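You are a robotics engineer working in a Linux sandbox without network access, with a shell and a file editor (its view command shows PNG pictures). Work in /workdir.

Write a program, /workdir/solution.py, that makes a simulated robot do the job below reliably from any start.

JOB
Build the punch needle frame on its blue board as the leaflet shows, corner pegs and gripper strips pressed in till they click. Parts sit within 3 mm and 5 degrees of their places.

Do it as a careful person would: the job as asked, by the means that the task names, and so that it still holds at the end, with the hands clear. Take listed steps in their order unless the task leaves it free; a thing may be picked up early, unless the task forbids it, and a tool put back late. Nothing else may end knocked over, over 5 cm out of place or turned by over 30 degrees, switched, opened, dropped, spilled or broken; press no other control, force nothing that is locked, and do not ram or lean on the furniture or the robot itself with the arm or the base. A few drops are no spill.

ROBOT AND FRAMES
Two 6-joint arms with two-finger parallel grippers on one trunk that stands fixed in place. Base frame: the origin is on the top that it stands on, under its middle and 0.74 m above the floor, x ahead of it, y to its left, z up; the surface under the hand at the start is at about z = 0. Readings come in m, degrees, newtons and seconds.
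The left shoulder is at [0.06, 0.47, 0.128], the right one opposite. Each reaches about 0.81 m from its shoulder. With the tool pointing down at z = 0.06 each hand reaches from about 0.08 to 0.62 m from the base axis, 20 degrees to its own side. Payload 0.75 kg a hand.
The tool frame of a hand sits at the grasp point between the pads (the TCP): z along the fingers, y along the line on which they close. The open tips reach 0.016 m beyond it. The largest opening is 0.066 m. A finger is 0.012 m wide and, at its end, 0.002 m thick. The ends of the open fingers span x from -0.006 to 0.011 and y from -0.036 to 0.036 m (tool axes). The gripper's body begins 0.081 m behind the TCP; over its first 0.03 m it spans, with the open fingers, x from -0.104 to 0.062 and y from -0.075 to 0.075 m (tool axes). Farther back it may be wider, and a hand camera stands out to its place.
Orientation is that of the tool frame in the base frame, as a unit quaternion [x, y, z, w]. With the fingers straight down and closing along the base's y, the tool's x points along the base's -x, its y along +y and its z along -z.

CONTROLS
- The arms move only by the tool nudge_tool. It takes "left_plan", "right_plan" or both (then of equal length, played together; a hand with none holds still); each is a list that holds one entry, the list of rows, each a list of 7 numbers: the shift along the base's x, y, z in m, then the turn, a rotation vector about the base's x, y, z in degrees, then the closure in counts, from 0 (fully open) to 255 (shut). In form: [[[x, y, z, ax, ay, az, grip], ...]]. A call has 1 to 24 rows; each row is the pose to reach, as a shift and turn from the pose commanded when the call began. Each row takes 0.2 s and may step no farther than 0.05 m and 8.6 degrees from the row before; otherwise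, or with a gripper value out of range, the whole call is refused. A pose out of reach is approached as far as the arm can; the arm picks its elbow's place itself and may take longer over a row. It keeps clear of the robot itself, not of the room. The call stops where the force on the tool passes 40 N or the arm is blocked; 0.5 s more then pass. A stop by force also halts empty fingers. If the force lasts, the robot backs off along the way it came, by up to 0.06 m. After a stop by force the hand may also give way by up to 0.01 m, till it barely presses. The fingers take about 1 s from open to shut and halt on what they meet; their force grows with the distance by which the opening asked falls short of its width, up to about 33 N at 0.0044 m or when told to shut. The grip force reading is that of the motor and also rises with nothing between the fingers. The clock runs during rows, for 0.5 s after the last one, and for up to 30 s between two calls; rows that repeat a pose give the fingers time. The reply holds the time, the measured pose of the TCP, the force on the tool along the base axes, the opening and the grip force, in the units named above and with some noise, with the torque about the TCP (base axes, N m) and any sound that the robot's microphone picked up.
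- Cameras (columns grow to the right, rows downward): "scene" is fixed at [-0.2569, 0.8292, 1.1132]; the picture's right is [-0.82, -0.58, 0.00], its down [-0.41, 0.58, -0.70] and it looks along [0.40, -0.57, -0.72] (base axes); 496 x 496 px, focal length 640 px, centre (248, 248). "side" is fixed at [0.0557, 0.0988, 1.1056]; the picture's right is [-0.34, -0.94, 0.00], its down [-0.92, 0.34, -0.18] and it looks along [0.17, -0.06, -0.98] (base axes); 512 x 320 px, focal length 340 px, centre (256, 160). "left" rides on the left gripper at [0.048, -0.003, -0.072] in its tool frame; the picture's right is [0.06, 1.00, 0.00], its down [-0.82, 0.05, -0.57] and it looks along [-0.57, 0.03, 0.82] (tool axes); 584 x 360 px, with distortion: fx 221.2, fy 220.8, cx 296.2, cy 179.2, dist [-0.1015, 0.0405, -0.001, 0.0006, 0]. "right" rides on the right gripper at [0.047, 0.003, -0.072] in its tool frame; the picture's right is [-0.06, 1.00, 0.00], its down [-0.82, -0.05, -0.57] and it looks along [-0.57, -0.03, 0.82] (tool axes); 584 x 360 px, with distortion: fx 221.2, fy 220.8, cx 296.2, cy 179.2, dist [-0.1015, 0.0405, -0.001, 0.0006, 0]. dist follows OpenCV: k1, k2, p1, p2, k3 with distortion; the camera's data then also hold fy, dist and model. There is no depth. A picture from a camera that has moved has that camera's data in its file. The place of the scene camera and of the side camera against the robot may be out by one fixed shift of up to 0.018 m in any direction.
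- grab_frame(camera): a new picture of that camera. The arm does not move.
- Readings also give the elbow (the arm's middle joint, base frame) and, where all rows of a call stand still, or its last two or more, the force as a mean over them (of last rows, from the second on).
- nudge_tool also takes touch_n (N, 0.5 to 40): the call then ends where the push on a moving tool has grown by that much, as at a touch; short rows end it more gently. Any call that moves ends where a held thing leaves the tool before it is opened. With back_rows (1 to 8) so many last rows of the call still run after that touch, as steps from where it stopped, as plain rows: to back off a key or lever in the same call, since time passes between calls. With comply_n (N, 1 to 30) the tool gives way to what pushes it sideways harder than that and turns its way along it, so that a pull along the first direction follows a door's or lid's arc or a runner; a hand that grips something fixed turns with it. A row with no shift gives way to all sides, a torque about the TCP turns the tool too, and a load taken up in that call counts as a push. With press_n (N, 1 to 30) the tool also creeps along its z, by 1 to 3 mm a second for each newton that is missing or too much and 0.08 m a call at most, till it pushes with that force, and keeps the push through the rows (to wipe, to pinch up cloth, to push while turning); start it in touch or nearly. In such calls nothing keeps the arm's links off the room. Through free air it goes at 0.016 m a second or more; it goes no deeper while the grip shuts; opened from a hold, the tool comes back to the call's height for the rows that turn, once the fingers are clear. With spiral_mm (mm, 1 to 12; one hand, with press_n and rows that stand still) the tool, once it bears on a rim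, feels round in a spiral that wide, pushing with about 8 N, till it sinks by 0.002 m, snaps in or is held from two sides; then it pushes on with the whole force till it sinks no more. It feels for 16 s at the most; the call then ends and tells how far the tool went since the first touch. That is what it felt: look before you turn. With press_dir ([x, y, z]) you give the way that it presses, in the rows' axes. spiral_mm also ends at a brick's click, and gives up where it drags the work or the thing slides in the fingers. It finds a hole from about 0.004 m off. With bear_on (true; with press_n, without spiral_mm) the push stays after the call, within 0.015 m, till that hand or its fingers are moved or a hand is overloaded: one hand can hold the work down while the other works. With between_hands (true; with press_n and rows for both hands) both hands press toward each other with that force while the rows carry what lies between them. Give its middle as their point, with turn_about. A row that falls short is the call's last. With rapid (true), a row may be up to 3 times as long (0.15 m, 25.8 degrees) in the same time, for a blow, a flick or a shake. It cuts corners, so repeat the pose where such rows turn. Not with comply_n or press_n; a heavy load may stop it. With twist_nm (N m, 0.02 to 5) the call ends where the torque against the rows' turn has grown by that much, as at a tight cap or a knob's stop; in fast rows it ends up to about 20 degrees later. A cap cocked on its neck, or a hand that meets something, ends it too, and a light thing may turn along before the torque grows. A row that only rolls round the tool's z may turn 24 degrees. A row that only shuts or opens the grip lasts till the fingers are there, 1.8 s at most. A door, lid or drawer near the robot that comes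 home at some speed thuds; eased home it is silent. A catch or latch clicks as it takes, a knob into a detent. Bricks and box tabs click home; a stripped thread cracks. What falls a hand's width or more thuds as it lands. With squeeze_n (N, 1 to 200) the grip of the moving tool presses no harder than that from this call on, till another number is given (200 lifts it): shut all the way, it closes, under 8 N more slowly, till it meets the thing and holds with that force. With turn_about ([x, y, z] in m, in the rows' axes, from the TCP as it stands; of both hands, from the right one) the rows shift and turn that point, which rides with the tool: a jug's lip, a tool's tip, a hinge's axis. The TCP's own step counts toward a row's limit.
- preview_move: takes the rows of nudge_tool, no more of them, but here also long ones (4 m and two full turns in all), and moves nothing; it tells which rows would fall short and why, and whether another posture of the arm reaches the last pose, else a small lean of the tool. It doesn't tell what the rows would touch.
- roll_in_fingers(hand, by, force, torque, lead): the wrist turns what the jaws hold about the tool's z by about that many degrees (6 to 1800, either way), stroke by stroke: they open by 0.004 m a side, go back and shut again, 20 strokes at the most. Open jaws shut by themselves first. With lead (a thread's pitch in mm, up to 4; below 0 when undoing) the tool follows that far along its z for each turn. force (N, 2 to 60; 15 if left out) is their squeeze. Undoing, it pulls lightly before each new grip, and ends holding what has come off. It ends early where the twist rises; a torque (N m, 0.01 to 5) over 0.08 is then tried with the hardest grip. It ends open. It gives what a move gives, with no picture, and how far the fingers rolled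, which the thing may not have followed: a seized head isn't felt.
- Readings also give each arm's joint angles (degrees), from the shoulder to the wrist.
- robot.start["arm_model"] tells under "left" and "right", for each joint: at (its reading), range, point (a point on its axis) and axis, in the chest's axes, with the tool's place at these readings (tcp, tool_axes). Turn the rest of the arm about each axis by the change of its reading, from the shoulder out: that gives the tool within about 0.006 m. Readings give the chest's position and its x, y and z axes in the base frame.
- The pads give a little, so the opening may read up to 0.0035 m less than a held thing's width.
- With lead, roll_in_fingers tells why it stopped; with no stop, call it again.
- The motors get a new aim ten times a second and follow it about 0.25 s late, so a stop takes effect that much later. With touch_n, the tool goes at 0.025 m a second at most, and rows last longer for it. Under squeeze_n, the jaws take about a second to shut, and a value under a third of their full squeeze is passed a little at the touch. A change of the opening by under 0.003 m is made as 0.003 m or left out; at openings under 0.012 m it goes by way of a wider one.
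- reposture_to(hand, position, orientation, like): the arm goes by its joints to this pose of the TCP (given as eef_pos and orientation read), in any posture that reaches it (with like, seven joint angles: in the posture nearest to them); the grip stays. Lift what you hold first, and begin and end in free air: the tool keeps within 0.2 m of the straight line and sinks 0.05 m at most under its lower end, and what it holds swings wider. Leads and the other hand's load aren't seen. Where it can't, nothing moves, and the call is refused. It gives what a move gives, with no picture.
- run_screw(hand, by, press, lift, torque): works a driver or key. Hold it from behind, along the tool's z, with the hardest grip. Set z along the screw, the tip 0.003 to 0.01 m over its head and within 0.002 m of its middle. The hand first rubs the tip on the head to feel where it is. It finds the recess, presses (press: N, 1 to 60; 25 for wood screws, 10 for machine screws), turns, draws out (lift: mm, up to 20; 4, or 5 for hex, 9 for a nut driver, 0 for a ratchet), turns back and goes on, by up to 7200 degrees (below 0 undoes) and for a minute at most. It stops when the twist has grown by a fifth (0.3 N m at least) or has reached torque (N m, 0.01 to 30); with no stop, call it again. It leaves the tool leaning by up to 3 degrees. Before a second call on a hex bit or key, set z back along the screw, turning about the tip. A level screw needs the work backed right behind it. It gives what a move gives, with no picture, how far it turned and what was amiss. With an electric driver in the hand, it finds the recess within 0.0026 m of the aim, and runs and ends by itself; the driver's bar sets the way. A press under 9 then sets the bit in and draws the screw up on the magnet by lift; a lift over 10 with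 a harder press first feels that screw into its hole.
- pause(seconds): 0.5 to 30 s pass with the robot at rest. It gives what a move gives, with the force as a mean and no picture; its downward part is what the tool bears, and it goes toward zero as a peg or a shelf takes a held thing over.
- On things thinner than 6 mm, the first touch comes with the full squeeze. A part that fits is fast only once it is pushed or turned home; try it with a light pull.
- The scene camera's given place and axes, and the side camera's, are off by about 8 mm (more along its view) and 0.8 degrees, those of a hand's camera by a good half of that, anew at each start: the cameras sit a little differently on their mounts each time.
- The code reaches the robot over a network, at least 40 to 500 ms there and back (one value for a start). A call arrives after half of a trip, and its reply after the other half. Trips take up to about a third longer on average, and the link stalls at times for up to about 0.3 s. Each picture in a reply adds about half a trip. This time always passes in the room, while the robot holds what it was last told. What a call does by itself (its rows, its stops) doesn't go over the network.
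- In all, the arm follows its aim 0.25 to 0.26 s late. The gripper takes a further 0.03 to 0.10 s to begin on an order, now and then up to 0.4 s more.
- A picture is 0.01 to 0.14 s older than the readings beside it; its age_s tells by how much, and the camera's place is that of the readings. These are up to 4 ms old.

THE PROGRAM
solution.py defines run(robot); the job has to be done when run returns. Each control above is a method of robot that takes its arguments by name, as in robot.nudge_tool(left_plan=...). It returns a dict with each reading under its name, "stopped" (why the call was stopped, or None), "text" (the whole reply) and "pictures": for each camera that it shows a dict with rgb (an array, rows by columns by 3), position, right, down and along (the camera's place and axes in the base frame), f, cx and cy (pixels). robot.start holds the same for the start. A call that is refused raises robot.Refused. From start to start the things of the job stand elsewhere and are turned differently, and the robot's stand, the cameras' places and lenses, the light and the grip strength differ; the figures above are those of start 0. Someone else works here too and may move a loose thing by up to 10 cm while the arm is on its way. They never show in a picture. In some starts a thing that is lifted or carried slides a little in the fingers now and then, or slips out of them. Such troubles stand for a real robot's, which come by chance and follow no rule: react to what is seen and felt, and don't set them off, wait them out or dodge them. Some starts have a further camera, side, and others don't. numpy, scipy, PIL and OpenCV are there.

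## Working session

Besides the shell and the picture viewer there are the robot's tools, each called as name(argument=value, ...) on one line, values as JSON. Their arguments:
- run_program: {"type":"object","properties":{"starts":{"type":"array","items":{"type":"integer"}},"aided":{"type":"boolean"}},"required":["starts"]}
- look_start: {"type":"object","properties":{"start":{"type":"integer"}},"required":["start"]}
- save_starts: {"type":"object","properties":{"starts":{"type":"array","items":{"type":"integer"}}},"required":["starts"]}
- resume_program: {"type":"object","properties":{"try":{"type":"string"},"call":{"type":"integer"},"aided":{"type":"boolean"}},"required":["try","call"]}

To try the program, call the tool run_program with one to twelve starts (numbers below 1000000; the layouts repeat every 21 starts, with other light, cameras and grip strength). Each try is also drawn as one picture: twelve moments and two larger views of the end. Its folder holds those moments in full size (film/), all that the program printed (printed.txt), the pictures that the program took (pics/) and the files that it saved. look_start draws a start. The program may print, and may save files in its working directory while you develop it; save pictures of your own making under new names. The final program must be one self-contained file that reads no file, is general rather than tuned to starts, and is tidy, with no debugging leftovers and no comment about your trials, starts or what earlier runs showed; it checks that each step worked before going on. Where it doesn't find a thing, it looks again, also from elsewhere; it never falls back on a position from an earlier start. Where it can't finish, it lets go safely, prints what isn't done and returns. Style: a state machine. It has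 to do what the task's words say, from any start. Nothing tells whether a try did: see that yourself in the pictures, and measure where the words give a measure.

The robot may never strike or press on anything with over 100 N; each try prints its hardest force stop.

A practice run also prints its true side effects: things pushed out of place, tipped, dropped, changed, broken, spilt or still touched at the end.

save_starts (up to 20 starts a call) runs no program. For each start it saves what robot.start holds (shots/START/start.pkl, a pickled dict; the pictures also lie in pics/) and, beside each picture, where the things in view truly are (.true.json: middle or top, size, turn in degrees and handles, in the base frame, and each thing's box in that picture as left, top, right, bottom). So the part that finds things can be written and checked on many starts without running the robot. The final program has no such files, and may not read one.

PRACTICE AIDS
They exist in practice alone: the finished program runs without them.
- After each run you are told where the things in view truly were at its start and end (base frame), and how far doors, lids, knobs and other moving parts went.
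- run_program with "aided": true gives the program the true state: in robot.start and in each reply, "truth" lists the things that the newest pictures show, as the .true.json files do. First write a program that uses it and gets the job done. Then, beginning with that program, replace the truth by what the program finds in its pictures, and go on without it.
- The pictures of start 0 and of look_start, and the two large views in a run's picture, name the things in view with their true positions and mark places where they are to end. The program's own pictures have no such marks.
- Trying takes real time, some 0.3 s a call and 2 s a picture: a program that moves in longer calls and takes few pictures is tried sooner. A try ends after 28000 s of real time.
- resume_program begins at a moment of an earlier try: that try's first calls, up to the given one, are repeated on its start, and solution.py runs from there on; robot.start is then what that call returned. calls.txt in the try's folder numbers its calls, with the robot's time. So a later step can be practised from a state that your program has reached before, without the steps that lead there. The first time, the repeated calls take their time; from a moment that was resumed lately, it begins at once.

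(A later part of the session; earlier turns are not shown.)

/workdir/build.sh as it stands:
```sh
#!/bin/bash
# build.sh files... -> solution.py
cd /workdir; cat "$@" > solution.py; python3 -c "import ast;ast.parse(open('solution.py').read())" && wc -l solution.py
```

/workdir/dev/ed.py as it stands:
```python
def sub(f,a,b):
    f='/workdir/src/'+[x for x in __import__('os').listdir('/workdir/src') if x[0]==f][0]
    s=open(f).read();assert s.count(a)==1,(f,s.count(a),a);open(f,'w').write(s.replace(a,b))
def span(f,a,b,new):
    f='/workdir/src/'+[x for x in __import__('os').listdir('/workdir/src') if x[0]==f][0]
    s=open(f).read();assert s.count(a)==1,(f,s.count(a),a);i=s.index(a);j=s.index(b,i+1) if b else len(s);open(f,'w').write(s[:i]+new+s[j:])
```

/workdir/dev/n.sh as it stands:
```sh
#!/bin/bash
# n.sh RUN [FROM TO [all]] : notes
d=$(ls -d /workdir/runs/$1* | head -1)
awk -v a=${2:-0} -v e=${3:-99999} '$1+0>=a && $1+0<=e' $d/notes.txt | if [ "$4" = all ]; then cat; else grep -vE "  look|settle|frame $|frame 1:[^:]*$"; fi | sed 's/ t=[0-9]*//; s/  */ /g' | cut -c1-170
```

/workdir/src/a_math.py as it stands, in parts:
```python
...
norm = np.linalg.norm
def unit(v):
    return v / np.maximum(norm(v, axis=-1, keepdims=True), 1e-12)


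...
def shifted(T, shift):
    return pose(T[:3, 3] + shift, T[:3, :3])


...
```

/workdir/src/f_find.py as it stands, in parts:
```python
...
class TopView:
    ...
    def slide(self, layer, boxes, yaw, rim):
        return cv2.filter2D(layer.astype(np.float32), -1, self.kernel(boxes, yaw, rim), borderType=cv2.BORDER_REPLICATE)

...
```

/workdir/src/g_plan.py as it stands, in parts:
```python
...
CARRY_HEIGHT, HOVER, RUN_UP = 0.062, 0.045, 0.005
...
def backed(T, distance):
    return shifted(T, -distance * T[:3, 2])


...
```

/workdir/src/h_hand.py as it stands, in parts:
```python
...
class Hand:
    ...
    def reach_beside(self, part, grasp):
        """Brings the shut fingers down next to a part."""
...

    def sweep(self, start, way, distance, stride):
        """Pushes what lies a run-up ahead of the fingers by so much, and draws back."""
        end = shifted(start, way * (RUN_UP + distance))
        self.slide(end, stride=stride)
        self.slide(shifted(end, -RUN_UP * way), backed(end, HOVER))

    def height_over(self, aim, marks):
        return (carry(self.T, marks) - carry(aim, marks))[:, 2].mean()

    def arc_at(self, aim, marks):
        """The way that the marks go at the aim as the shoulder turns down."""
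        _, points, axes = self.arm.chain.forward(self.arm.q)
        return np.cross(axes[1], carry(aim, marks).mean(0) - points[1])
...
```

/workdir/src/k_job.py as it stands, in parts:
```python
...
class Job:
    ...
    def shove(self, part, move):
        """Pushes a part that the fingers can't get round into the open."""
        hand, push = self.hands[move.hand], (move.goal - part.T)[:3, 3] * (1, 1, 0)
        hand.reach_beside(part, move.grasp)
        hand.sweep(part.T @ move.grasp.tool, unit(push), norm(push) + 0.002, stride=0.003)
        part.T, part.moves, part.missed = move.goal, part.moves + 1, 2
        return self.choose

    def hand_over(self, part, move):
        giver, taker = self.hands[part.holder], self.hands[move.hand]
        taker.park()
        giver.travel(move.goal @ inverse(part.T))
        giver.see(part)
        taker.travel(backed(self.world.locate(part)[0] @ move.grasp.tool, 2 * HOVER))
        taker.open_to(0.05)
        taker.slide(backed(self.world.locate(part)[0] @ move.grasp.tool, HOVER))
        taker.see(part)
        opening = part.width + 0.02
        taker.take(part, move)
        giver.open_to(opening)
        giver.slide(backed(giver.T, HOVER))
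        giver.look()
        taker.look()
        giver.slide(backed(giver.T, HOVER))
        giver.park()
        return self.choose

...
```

```bash
cd /workdir; cat src/g_plan.py; cd dev; ./n.sh 042 0 585 all | cut -c1-200 | head -40
```

```text
# ------------------------------------------------------------------ planning

CARRY_HEIGHT, HOVER, RUN_UP = 0.062, 0.045, 0.005
HALF_TURN = pose(R=turn(Z * np.pi))
CAMERA_PLACE, SIGHT = np.array([0.047, 0, -0.071]), turn(-Y * 16 * DEG) @ Z
FINGER_LEVELS = np.array([0, 3, 6, 10, 14, 19, 25, 32, 42, 55]) / 1000
PALM = np.array([*itertools.product((-0.035, 0.03), (-0.075, 0.075), (-0.081, -0.111)),
                 *itertools.product((-0.104, -0.05, 0.062), (-0.03, 0.03), (-0.081, -0.111, -0.16)),
                 *itertools.product((0.035, 0.065), (-0.022, 0.022), (-0.066,))])


def finger_points(opening):
    back, along, out, side = np.meshgrid(FINGER_LEVELS, np.linspace(0, 1, 4), (0, 1), (1, -1))
    x = -0.0014 - 0.367 * back + along * (0.0098 + 0.567 * back)
    return np.stack([x, side * (opening / 2 + out * (0.002 + 0.438 * back)), FINGER_TIP[2] - back], -1).reshape(-1, 3)


def hand_points(opening):
    return np.vstack([finger_points(opening), PALM])


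def backed(T, distance):
    return shifted(T, -distance * T[:3, 2])


def other_hand(hand):
    return HANDS[1 - HANDS.index(hand)]


@dataclass
class Grasp:
    """The tool's pose in a part's frame, and the part's width between the pads."""
    tool: np.ndarray
    width: float
    cost: float = 0.0


def tips_at(point, R):
    return pose(point, R) @ pose(-FINGER_TIP)


def side_up(T):
    """The quarter turns about a bar's or a strip's length that bring its z to the face that lies up."""
    return pose(R=turn(X * np.pi / 2 * round(np.arctan2(-T[2, 1], T[2, 2]) / (np.pi / 2))))


def beam_grasps(part, up, at_end=False):
    """Grasps across a bar or a strip from the face `up`. A strip is best held with its near end in the camera's view."""
    length, width, height = abs(up[:3, :3].T @ part.shape.high)
    depth, fuss = (0.015, 40) if "bar" in part.kind else (0.005, 70)
    best = np.array((0.042, -0.042) if at_end else {"long strip": 0.032, "short strip": 0.012}.get(part.kind, 0.0))
    return [Grasp(up @ flat(0, 0, 0, flip) @ tips_at((-offset, 0, height - depth), turn(Y * pitch * DEG) @ DOWN), 2 * width,
                  abs(offset - best).min() * fuss + abs(pitch) / 20)
            for offset in np.array([-60, -42, -32, -24, -12, 0, 12, 24, 32, 42, 60]) / 1000 if abs(offset) < length - 0.012
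            for flip in (0, np.pi) for pitch in (0, 15, -15, 30, -30)]


PEG_LYING = pose(R=turn(Y * np.pi / 2))
PEG_DEPTHS = ((0.0048, 0.0), (0.0028, 1.5))


def shank_grasps():
    """Grasps of a lying peg by its shank, with its head free on the camera's side."""
    return [Grasp(inverse(PEG_LYING) @ pose(R=turn(X * roll * DEG)) @ tips_at((-0.010, 0, -depth), turn(Z * np.pi) @ DOWN),
                  2 * SHANK_RADIUS, abs(roll) / 25 + cost) for roll in (0, 10, -10, 20, -20) for depth, cost in PEG_DEPTHS]


def lying_peg_grasps():
    """Any grasps of a lying peg: from end to end, or across its head or shank. Next to a wall the tool leans away from it
    and stands off the middle, so that one finger grazes the peg."""
    head, shank, middle = 2 * HEAD_RADIUS, 2 * SHANK_RADIUS, (HEAD_LENGTH - SHANK_LENGTH) / 2
    leans = [(0, 0)] + [(side * roll, -side * aside) for side in (1, -1) for roll, aside in ((15, 0), (23, 0), (30, 0), (10, 0.003), (17, 0.003))]
    across = [(along, aside, roll, 0, pitch, width, cost + 1000 * abs(aside))
              for along, width, cost in ((0.007, head, 0), (0.01, head, 1), (-0.007, shank, 0.5), (-0.010, shank, 0), (-0.015, shank, 0), (-0.019, shank, 1))
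              for roll, aside in leans for pitch in (0, 20, -20, 35, -35)]
    lengthwise = [(middle, aside, roll, 90, 0, HEAD_LENGTH + SHANK_LENGTH, 0.3 + 500 * abs(aside))
                  for roll in (0, 15, -15, 30, -30) for aside in (0, 0.003, -0.003)]
    return [Grasp(inverse(PEG_LYING) @ pose(R=turn(X * roll * DEG)) @ flat(along, aside, 0, (yaw + flip) * DEG) @
                  tips_at(-depth * Z, turn(Y * pitch * DEG) @ DOWN), width, (abs(pitch) + abs(roll)) / 25 + cost + shallow)
            for along, aside, roll, yaw, pitch, width, cost in across + lengthwise for flip in (0, 180) for depth, shallow in PEG_DEPTHS]


def upright_peg_grasps(head_up=True, pitches=(0,)):
    """Grasps of a peg from the end that is up."""
    end, width = (pose(0.0035 * Z), 2 * HEAD_RADIUS) if head_up else (pose(-0.009 * Z, DOWN), 2 * SHANK_RADIUS)
    return [Grasp(end @ tips_at((0, 0, 0), turn(Z * yaw * DEG) @ turn(Y * pitch * DEG) @ DOWN), width)
            for yaw in range(0, 360, 45) for pitch in pitches]


def any_grasps(part):
    """Grasps for moving a part as it lies."""
    if part.kind != "peg":
        return beam_grasps(part, side_up(part.T))
    return lying_peg_grasps() if abs(part.T[2, 2]) < 0.9 else upright_peg_grasps(part.T[2, 2] > 0, (40, -40))


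def fingertip_presses(part):
    """Poses of the shut fingers on the middle of a part's top."""
    return [Grasp(tips_at(Z * part.shape.high[2], turn(Z * yaw * DEG) @ DOWN), 0.0) for yaw in range(0, 360, 45)]


def end_pushes(part, way):
    """Poses of the shut fingers with one of their edges a little short of a bar's end, to push it that way along its x."""
    start, (root, far, near, outer, shoulder) = part.shape.high * (-way, 0, 1) - way * RUN_UP * X, finger_lines(0, 0)
    return [Grasp(pose(start, turn(Z * np.pi * (way * side > 0)) @ DOWN) @ pose(-tip - (tip - top) * 0.012 / (top - tip)[2]), 0.0, cost)
            for side, tip, top, cost in ((1, near, shoulder, 0.0), (-1, far, root, 0.5))]


def shoves(part):
    """For the ends and sides of a lying part, and for a peg's shoulder, the way to push in the part's own axes
    and poses of the shut fingers a little short of that place."""
    up = inverse(PEG_LYING) if part.kind == "peg" else side_up(part.T)
    corners = carry(inverse(up), part.shape.corners)
    low, high = corners.min(0), corners.max(0)
    level = Z * max(low[2] + 0.004, high[2] - 0.013)
    places = [(low * X + level, X), (high * X + level, -X)] + [(Z * (SHANK_RADIUS + 0.0016), X)] * (part.kind == "peg")
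    places += [(0.6 * end * X - high * way + level, way) for end in (low, high) for way in (Y, -Y)]
    leans = [0 * X] + [turn(Z * side * DEG) @ X * 25 * DEG for side in range(0, 360, 45)]
    turns = [(turn(lean) @ turn(Z * yaw * DEG) @ DOWN, 1.5 * norm(lean)) for lean in leans for yaw in range(0, 360, 45)]
    for place, way in places:
        tip = place - (RUN_UP + 0.008) * way
        yield up[:3, :3] @ way, [Grasp(up @ tips_at(tip + Z * 0.005 * abs(R[2, 0]), R), 0.0, cost) for R, cost in turns]


@dataclass
class Move:
    """A way to take a part, to set it down or to look at it."""
    cost: float = np.inf
    hand: str = None
    grasp: Grasp = None
    opening: float = None
    goal: np.ndarray = None

    def __bool__(self):
        return bool(np.isfinite(self.cost))


class Planner:
    """Chooses grasps and places that the arms reach and that leave the fingers room."""

    def __init__(self, world):
        self.world, self.failures = world, {hand: [] for hand in HANDS}

    def posture(self, hand, T):
        errors = self.world.errors[hand]
        return self.world.chains[hand].inverse(shifted(T, -errors[BASE][:3])) - errors[OFFSET]

    def awkwardness(self, hand, *poses):
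        """The cost of being near a joint's limit, of being stretched out, and of poses that the arm has failed to reach."""
        postures = np.array([self.posture(hand, T) for T in poses])
        margin = joint_margin(postures)
        if margin < 0:
            return np.inf
        failures = sum(any(norm(T[:3, 3] - F[:3, 3]) < 0.03 and np.sum(T[:3, :3] * F[:3, :3]) > 2.9 for T in poses) for F in self.failures[hand])
        return max(0, 1 - margin / 0.25) ** 2 + (max(0, 48 * DEG - postures[:, 2].min()) / (15 * DEG)) ** 2 + 2 * failures

    def robot_gap(self, points):
        """From each point to the mast and to the room that the arms keep round their feet."""
        height, gaps = points[..., 2], [norm(points[..., :2], axis=-1) - 0.045]
        for chain in self.world.chains.values():
            away = norm(points[..., :2] - chain.shoulder[:2], axis=-1)
            gaps.append(away - np.interp(height, (0.07, 0.085), (0.122, 0.07)))
        return np.min(gaps, axis=0)

    def scenery_gap(self, points):
        """From each point to the zones of the leaflet behind the board and of the cloths beyond its ends."""
        if self.world.board.T is None:
            return np.ones(points.shape[:-1])
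        u, v, height = np.moveaxis(carry(inverse(self.world.board.T), points), -1, 0)
        leaflet = np.maximum(BOARD_HALF[0] + 0.035 + 0.35 * height - u, abs(points[..., 1]) - 0.37)
        cloths = np.maximum.reduce([BOARD_HALF[1] + 0.05 - abs(v), abs(u) - 0.12, height - np.where(v > 0, 0.1, 0.06)])
        return np.minimum(leaflet, cloths)

    def fixture_gap(self, points):
        return np.minimum(self.robot_gap(points), self.scenery_gap(points))

    def part_gap(self, points, ignore, reach=0.03):
        """From each point to the rack and to the parts that lie about, as far as `reach`."""
        gap = np.full(len(points), reach)
        for body in self.world.bodies:
            if body.T is not None and not body.holder and body is not ignore:
                local = carry(inverse(body.T), points)
                near = ((local > body.shape.low - reach) & (local < body.shape.high + reach)).all(1)
                if near.any():
                    gap[near] = np.minimum(gap[near], body.shape.distance(local[near]))
        return gap

    def strain(self, hand, T, width, part):
        """What speaks against the hand standing at T round a part, and the opening that leaves most room."""
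        cost = self.awkwardness(hand, T, backed(T, HOVER))
        if not np.isfinite(cost):
            return cost, None
        room, opening = -1, None
        for spare in (0.009, 0.006, 0.004, 0.003, 0.002) if width else (0.009,):
            if spare > room:
                points = carry(T, hand_points(width + 2 * spare if width else 0))
                floor = (points[:, 2] - ground(self.world, points)).min()
                gap = min(spare, self.part_gap(points, part, 0.01).min(), 3 * floor)
                if gap > room:
                    room, opening = gap, width + 2 * spare
        to_robot, to_scenery = self.robot_gap(points).min(), self.scenery_gap(points).min()
        if room < 0.0008 or to_robot < -0.005 or to_scenery < -0.05:
            return np.inf, None
        return cost + (0.003 / room) ** 2 + (max(0, 0.01 - to_robot) / 0.006) ** 2 + (max(0, 0.015 - to_scenery) / 0.015) ** 2, opening

    def best_place(self, hand, part, grasp, goals, bound=np.inf):
        """The best of the goals, each a cost and a pose of the part, for a part held in that grasp."""
        best = Move()
        if part.kind == "peg":
            grasp = replace(grasp, tool=inverse(hanging(inverse(grasp.tool), Z)))
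        for cost, goal in sorted(goals, key=lambda g: g[0]):
            if cost < min(best.cost, bound):
                strain, opening = self.strain(hand, goal @ grasp.tool, grasp.width, part)
                if cost + strain < best.cost:
                    best = Move(cost + strain, hand, grasp, opening, goal)
        return best

    def best_pick(self, hands, part, grasps, goals=None):
        """The best hand and grasp for taking a part, with a view to the goals."""
        best = Move()
        for grasp, hand in itertools.product(sorted(grasps, key=lambda g: g.cost), hands):
            if grasp.cost < best.cost:
                cost, opening = self.strain(hand, part.T @ grasp.tool, grasp.width, part)
                cost += grasp.cost + 1.5 * sum(np.allclose(grasp.tool, tool) for tool in part.failed_grasps)
                if goals is not None and cost < best.cost:
                    cost += self.best_place(hand, part, grasp, goals, best.cost - cost).cost
                if cost < best.cost:
                    best = Move(cost, hand, grasp, opening)
        return best

    def best_shove(self, part, grasps, push):
        """The best hand and pose of the shut fingers for pushing a part by so much."""
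        best = Move()
        for grasp, hand in itertools.product(grasps, HANDS):
            cost = grasp.cost
            for share, ignore in ((0, None), (0.5, part), (1, part)):
                if cost < best.cost:
                    cost += self.strain(hand, shifted(part.T @ grasp.tool, share * push), 0.0, ignore)[0] / 2
            if cost < best.cost:
                best = Move(cost, hand, grasp)
        return best

    def best_view(self, target, distance, facing=Z):
        """The best hand and pose for looking at the target from about that side."""
        best = Move()
        for aside, yaw, pitch, roll in itertools.product((0 * Z, X, -X, Y, -Y, Z), range(0, 360, 30), (16, 0, -15, -30, 30), (0, 20, -20)):
            way, R = unit(facing + 0.4 * aside), turn(Z * yaw * DEG) @ turn(Y * pitch * DEG) @ turn(X * roll * DEG) @ DOWN
            off_sight = (-way @ R - SIGHT) / (0.2, 0.6, 0.4)
            cost = norm(aside) + off_sight @ off_sight + abs(roll) / 50
            for hand in HANDS if cost < min(best.cost, 3) else ():
                T = pose(target + way * distance - R @ CAMERA_PLACE, R)
                total = cost + self.awkwardness(hand, T)
                if total < best.cost:
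                    points = carry(T, hand_points(FULL_OPENING))
                    if points[:, 2].min() > 0.045 and self.fixture_gap(points).min() > 0.01:
                        best = Move(total, hand, goal=T)
        return best

    def best_meeting(self, part, grasps):
        """Where the other hand can best take a held part, with both tools leaning alike toward each other."""
        giver, taker, held, best = part.holder, other_hand(part.holder), inverse(part.T), Move()
        points = hand_points(0.03)
        for grasp in sorted(grasps, key=lambda g: g.cost):
            palms = norm(carry(held, PALM)[:, None] - carry(grasp.tool, points), axis=2).min()
            fingers = norm(carry(held, finger_points(part.width))[:, None]
                           - carry(grasp.tool, np.vstack([finger_points(grasp.width + spare) for spare in (0, 0.016)])), axis=2).min()
            base = grasp.cost + (0.03 / palms) ** 4 + (0.006 / fingers) ** 4
            if base > min(best.cost, 12):
                continue
            down, across = unit(held[:3, 2] + grasp.tool[:3, 2]), unit(held[:3, 2] - grasp.tool[:3, 2])
            toward = Y * np.sign(self.world.chains[taker].shoulder[1])
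            square = np.c_[toward, np.cross(-Z, toward), -Z] @ np.array([across, np.cross(down, across), down])
            lowest = np.vstack([carry(held, points), carry(grasp.tool, points), part.shape.corners])
            for x, y, yaw, lean in itertools.product((0.24, 0.29, 0.34), (-0.07, 0), (0, 25, -25), (0, 15, -15, -30)):
                cost = base + abs(yaw) / 100 + abs(lean) / 100 + 2 * abs(y + 0.07)
                if cost < best.cost:
                    R = turn(Z * yaw * DEG) @ turn(Y * lean * DEG) @ square
                    T = pose((x, y, CARRY_HEIGHT + 0.01 - (lowest @ R[2]).min()), R)
                    cost += self.awkwardness(giver, T @ held, backed(T @ held, HOVER))
                    cost += self.awkwardness(taker, T @ grasp.tool, backed(T @ grasp.tool, HOVER))
                    if cost < best.cost:
                        best = Move(cost, taker, grasp, grasp.width + 0.016, T)
        return best

    def spots(self, part, hands, site, count=8):
        """Free level places, away from the frame's site and in reach of the hands, as (cost, x, y, yaw)."""
        cell, low = 0.005, np.array([0.0, -0.6])
        grid = np.dstack([*(low[:, None, None] + cell * np.indices((110, 250))), np.full((110, 250), 0.012)])
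        edge = (abs(carry(inverse(self.world.board.T), grid)[..., :2]) - BOARD_HALF).max(-1)
        to_site = (abs(carry(inverse(site), grid)[..., :2]) - SITE_HALF).max(-1)
        free = np.minimum.reduce([self.part_gap(grid.reshape(-1, 3), part, 0.05).reshape(edge.shape),
                                  self.fixture_gap(grid), to_site, abs(edge) + 0.014])
        centres = grid[::3, ::3, :2].reshape(-1, 2)
        costs = np.where(edge[::3, ::3].ravel() < 0, 0.0, 4.0 if part.kind == "long bar" else 0.6)
        costs += norm(centres - self.world.locate(part)[0][:2, 3], axis=1) + np.maximum(centres[:, 0] - 0.38, 0) * 20
        for hand in hands:
            radius = norm(centres - self.world.chains[hand].shoulder[:2], axis=1)
            costs += np.where((radius > 0.2) & (radius < 0.56), (np.maximum(radius - 0.45, 0) / 0.12) ** 2, np.inf)
        length, width = (SHANK_LENGTH, HEAD_RADIUS) if part.kind == "peg" else part.shape.high[:2]
        found = []
        for yaw in np.arange(0, 180, 15) * DEG:
            points = centres[:, None] + np.outer(np.linspace(-length, length, 15), turn(Z * yaw)[:2, 0])
            gaps = lookup(free.astype(np.float32), ((points - low) / cell)[..., ::-1]) - width
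            room = np.minimum(gaps.min(1) * 1.6, gaps[:, 5:10].min(1))
            level = np.ptp(lookup(np.sign(edge).astype(np.float32), ((points - low) / cell)[..., ::-1]), axis=1) == 0
            total = np.where(level & (room > 0.014), costs + (0.02 / np.clip(room, 0.014, 0.035)) ** 2, np.inf)
            found.append((total.min(), *centres[total.argmin()], yaw))
        return [spot for spot in sorted(found)[:count] if np.isfinite(spot[0])]
523 resumed /workdir/runs/040_start142/snap/523.pkl [np.float64(0.0004), np.float64(0.0003)]
523 frame 1:[1. 0.5 0.3] 5:[0.1 0.1 0.1]C
523 SHOVE p11 [right c5.4 o0 g[ -7.1 0. -13. ] at[ 0.25 -0.52 0.02]]
529 look r 0:0.97 5:0.86 7:0.46 6:0.91 11:0.78
534 look r 0:0.98 5:0.91 11:0.93 6:0.96
535 settle 0.35 (0)
536 ! nudge_tool stopped in row 17 (right hand): the force on the tool passed its limit at 41 N (the readin
536 SETBACK the right arm didn't get there: stopped in row 17 (right hand): the force on the tool passed its limit at 41 N (the readings are from after the stop); the com
536 RECOVER
540 frame 1:[1. 0.5 0.3]
540 SHOVE p11 [right c7.2 o0 g[ -7.1 0. -13. ] at[ 0.25 -0.52 0.02]]
545 look r 0:1.00 5:0.94 8:0.94 11:0.21 6:1.00
545 SETBACK the peg is not where it was
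545 RECOVER
547 frame 1:[1. 0.5 0.3]
547 CHECK p11
551 look r 7:1.00 0:0.95 11:0.70
555 look r 0:0.98 7:0.79 11:0.94
555 frame 1:[1. 0.5 0.3]
555 PICK p11 [right c9.6 o22 g[4.6 1.2 7. ] at]
560 look r 0:0.98 5:0.94 6:0.94 11:0.92 8:0.89
564 look r 0:0.94 5:0.89 6:0.90 11:0.88 8:0.87
568 settle 0.49 (4)
569 settle 0.74 (0)
571 take w16.6 [ 0.3 2.8 0.2 14.1 0. -5.1] (11)
574 look r 0:0.99 5:0.96 6:0.93 11h:0.87 8:1.00
574 frame 1:[1.1 0.5 0.3]
574 SET_DOWN p11 [right c5.7 o36 g[ 5.1 -0.1 6.6] at[ 0.34 -0.41 0.02]]
577 look r 11h:0.75 0:0.91 5:0.93 6:1.00
578 settle 0.85 (0)
583 look r 0:0.87 5:1.00 6:1.00 11:0.94
583 frame 1:[1.1 0.5 0.3]
583 PICK p11 [right c0.1 o26 g[ 4.8 0. -10. ] at]
```

```bash
cd /workdir/dev; export OMP_NUM_THREADS=1; cat > /tmp/e1.py <<'E'
from ed import *
span('h','    def sweep(','    def height_over','''    def sweep(self, start, way, distance, stride):
        """Pushes what lies a run-up ahead of the fingers by so much, or till it holds them back; gives how far that was."""
        for reach in np.linspace(0, RUN_UP + distance, int(distance / 0.01) + 2)[1:]:
            end = shifted(start, way * reach)
            self.slide(end, stride=stride)
            lag = norm((self.T - end)[:3, 3])
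            if lag > 0.004:
                break
        self.slide(shifted(end, -RUN_UP * way), backed(end, HOVER))
        return reach - RUN_UP - lag

''')
span('k','        hand, push = self.hands[move.hand]','    def hand_over','''        hand, push = self.hands[move.hand], (move.goal - part.T)[:3, 3]
        hand.reach_beside(part, move.grasp)
        part.moves, part.missed = part.moves + 1, 2
        went = hand.sweep(part.T @ move.grasp.tool, unit(push * (1, 1, 0)), norm(push) + 0.002, stride=0.003)
        part.T = shifted(part.T, unit(push) * np.clip(went, 0, norm(push)))
        return self.choose

''')
E
PYTHONPATH=. python3 /tmp/e1.py; cd ..; ./build.sh src/*.py dev/log.py dev/main.py
```

```text
2702 solution.py
```

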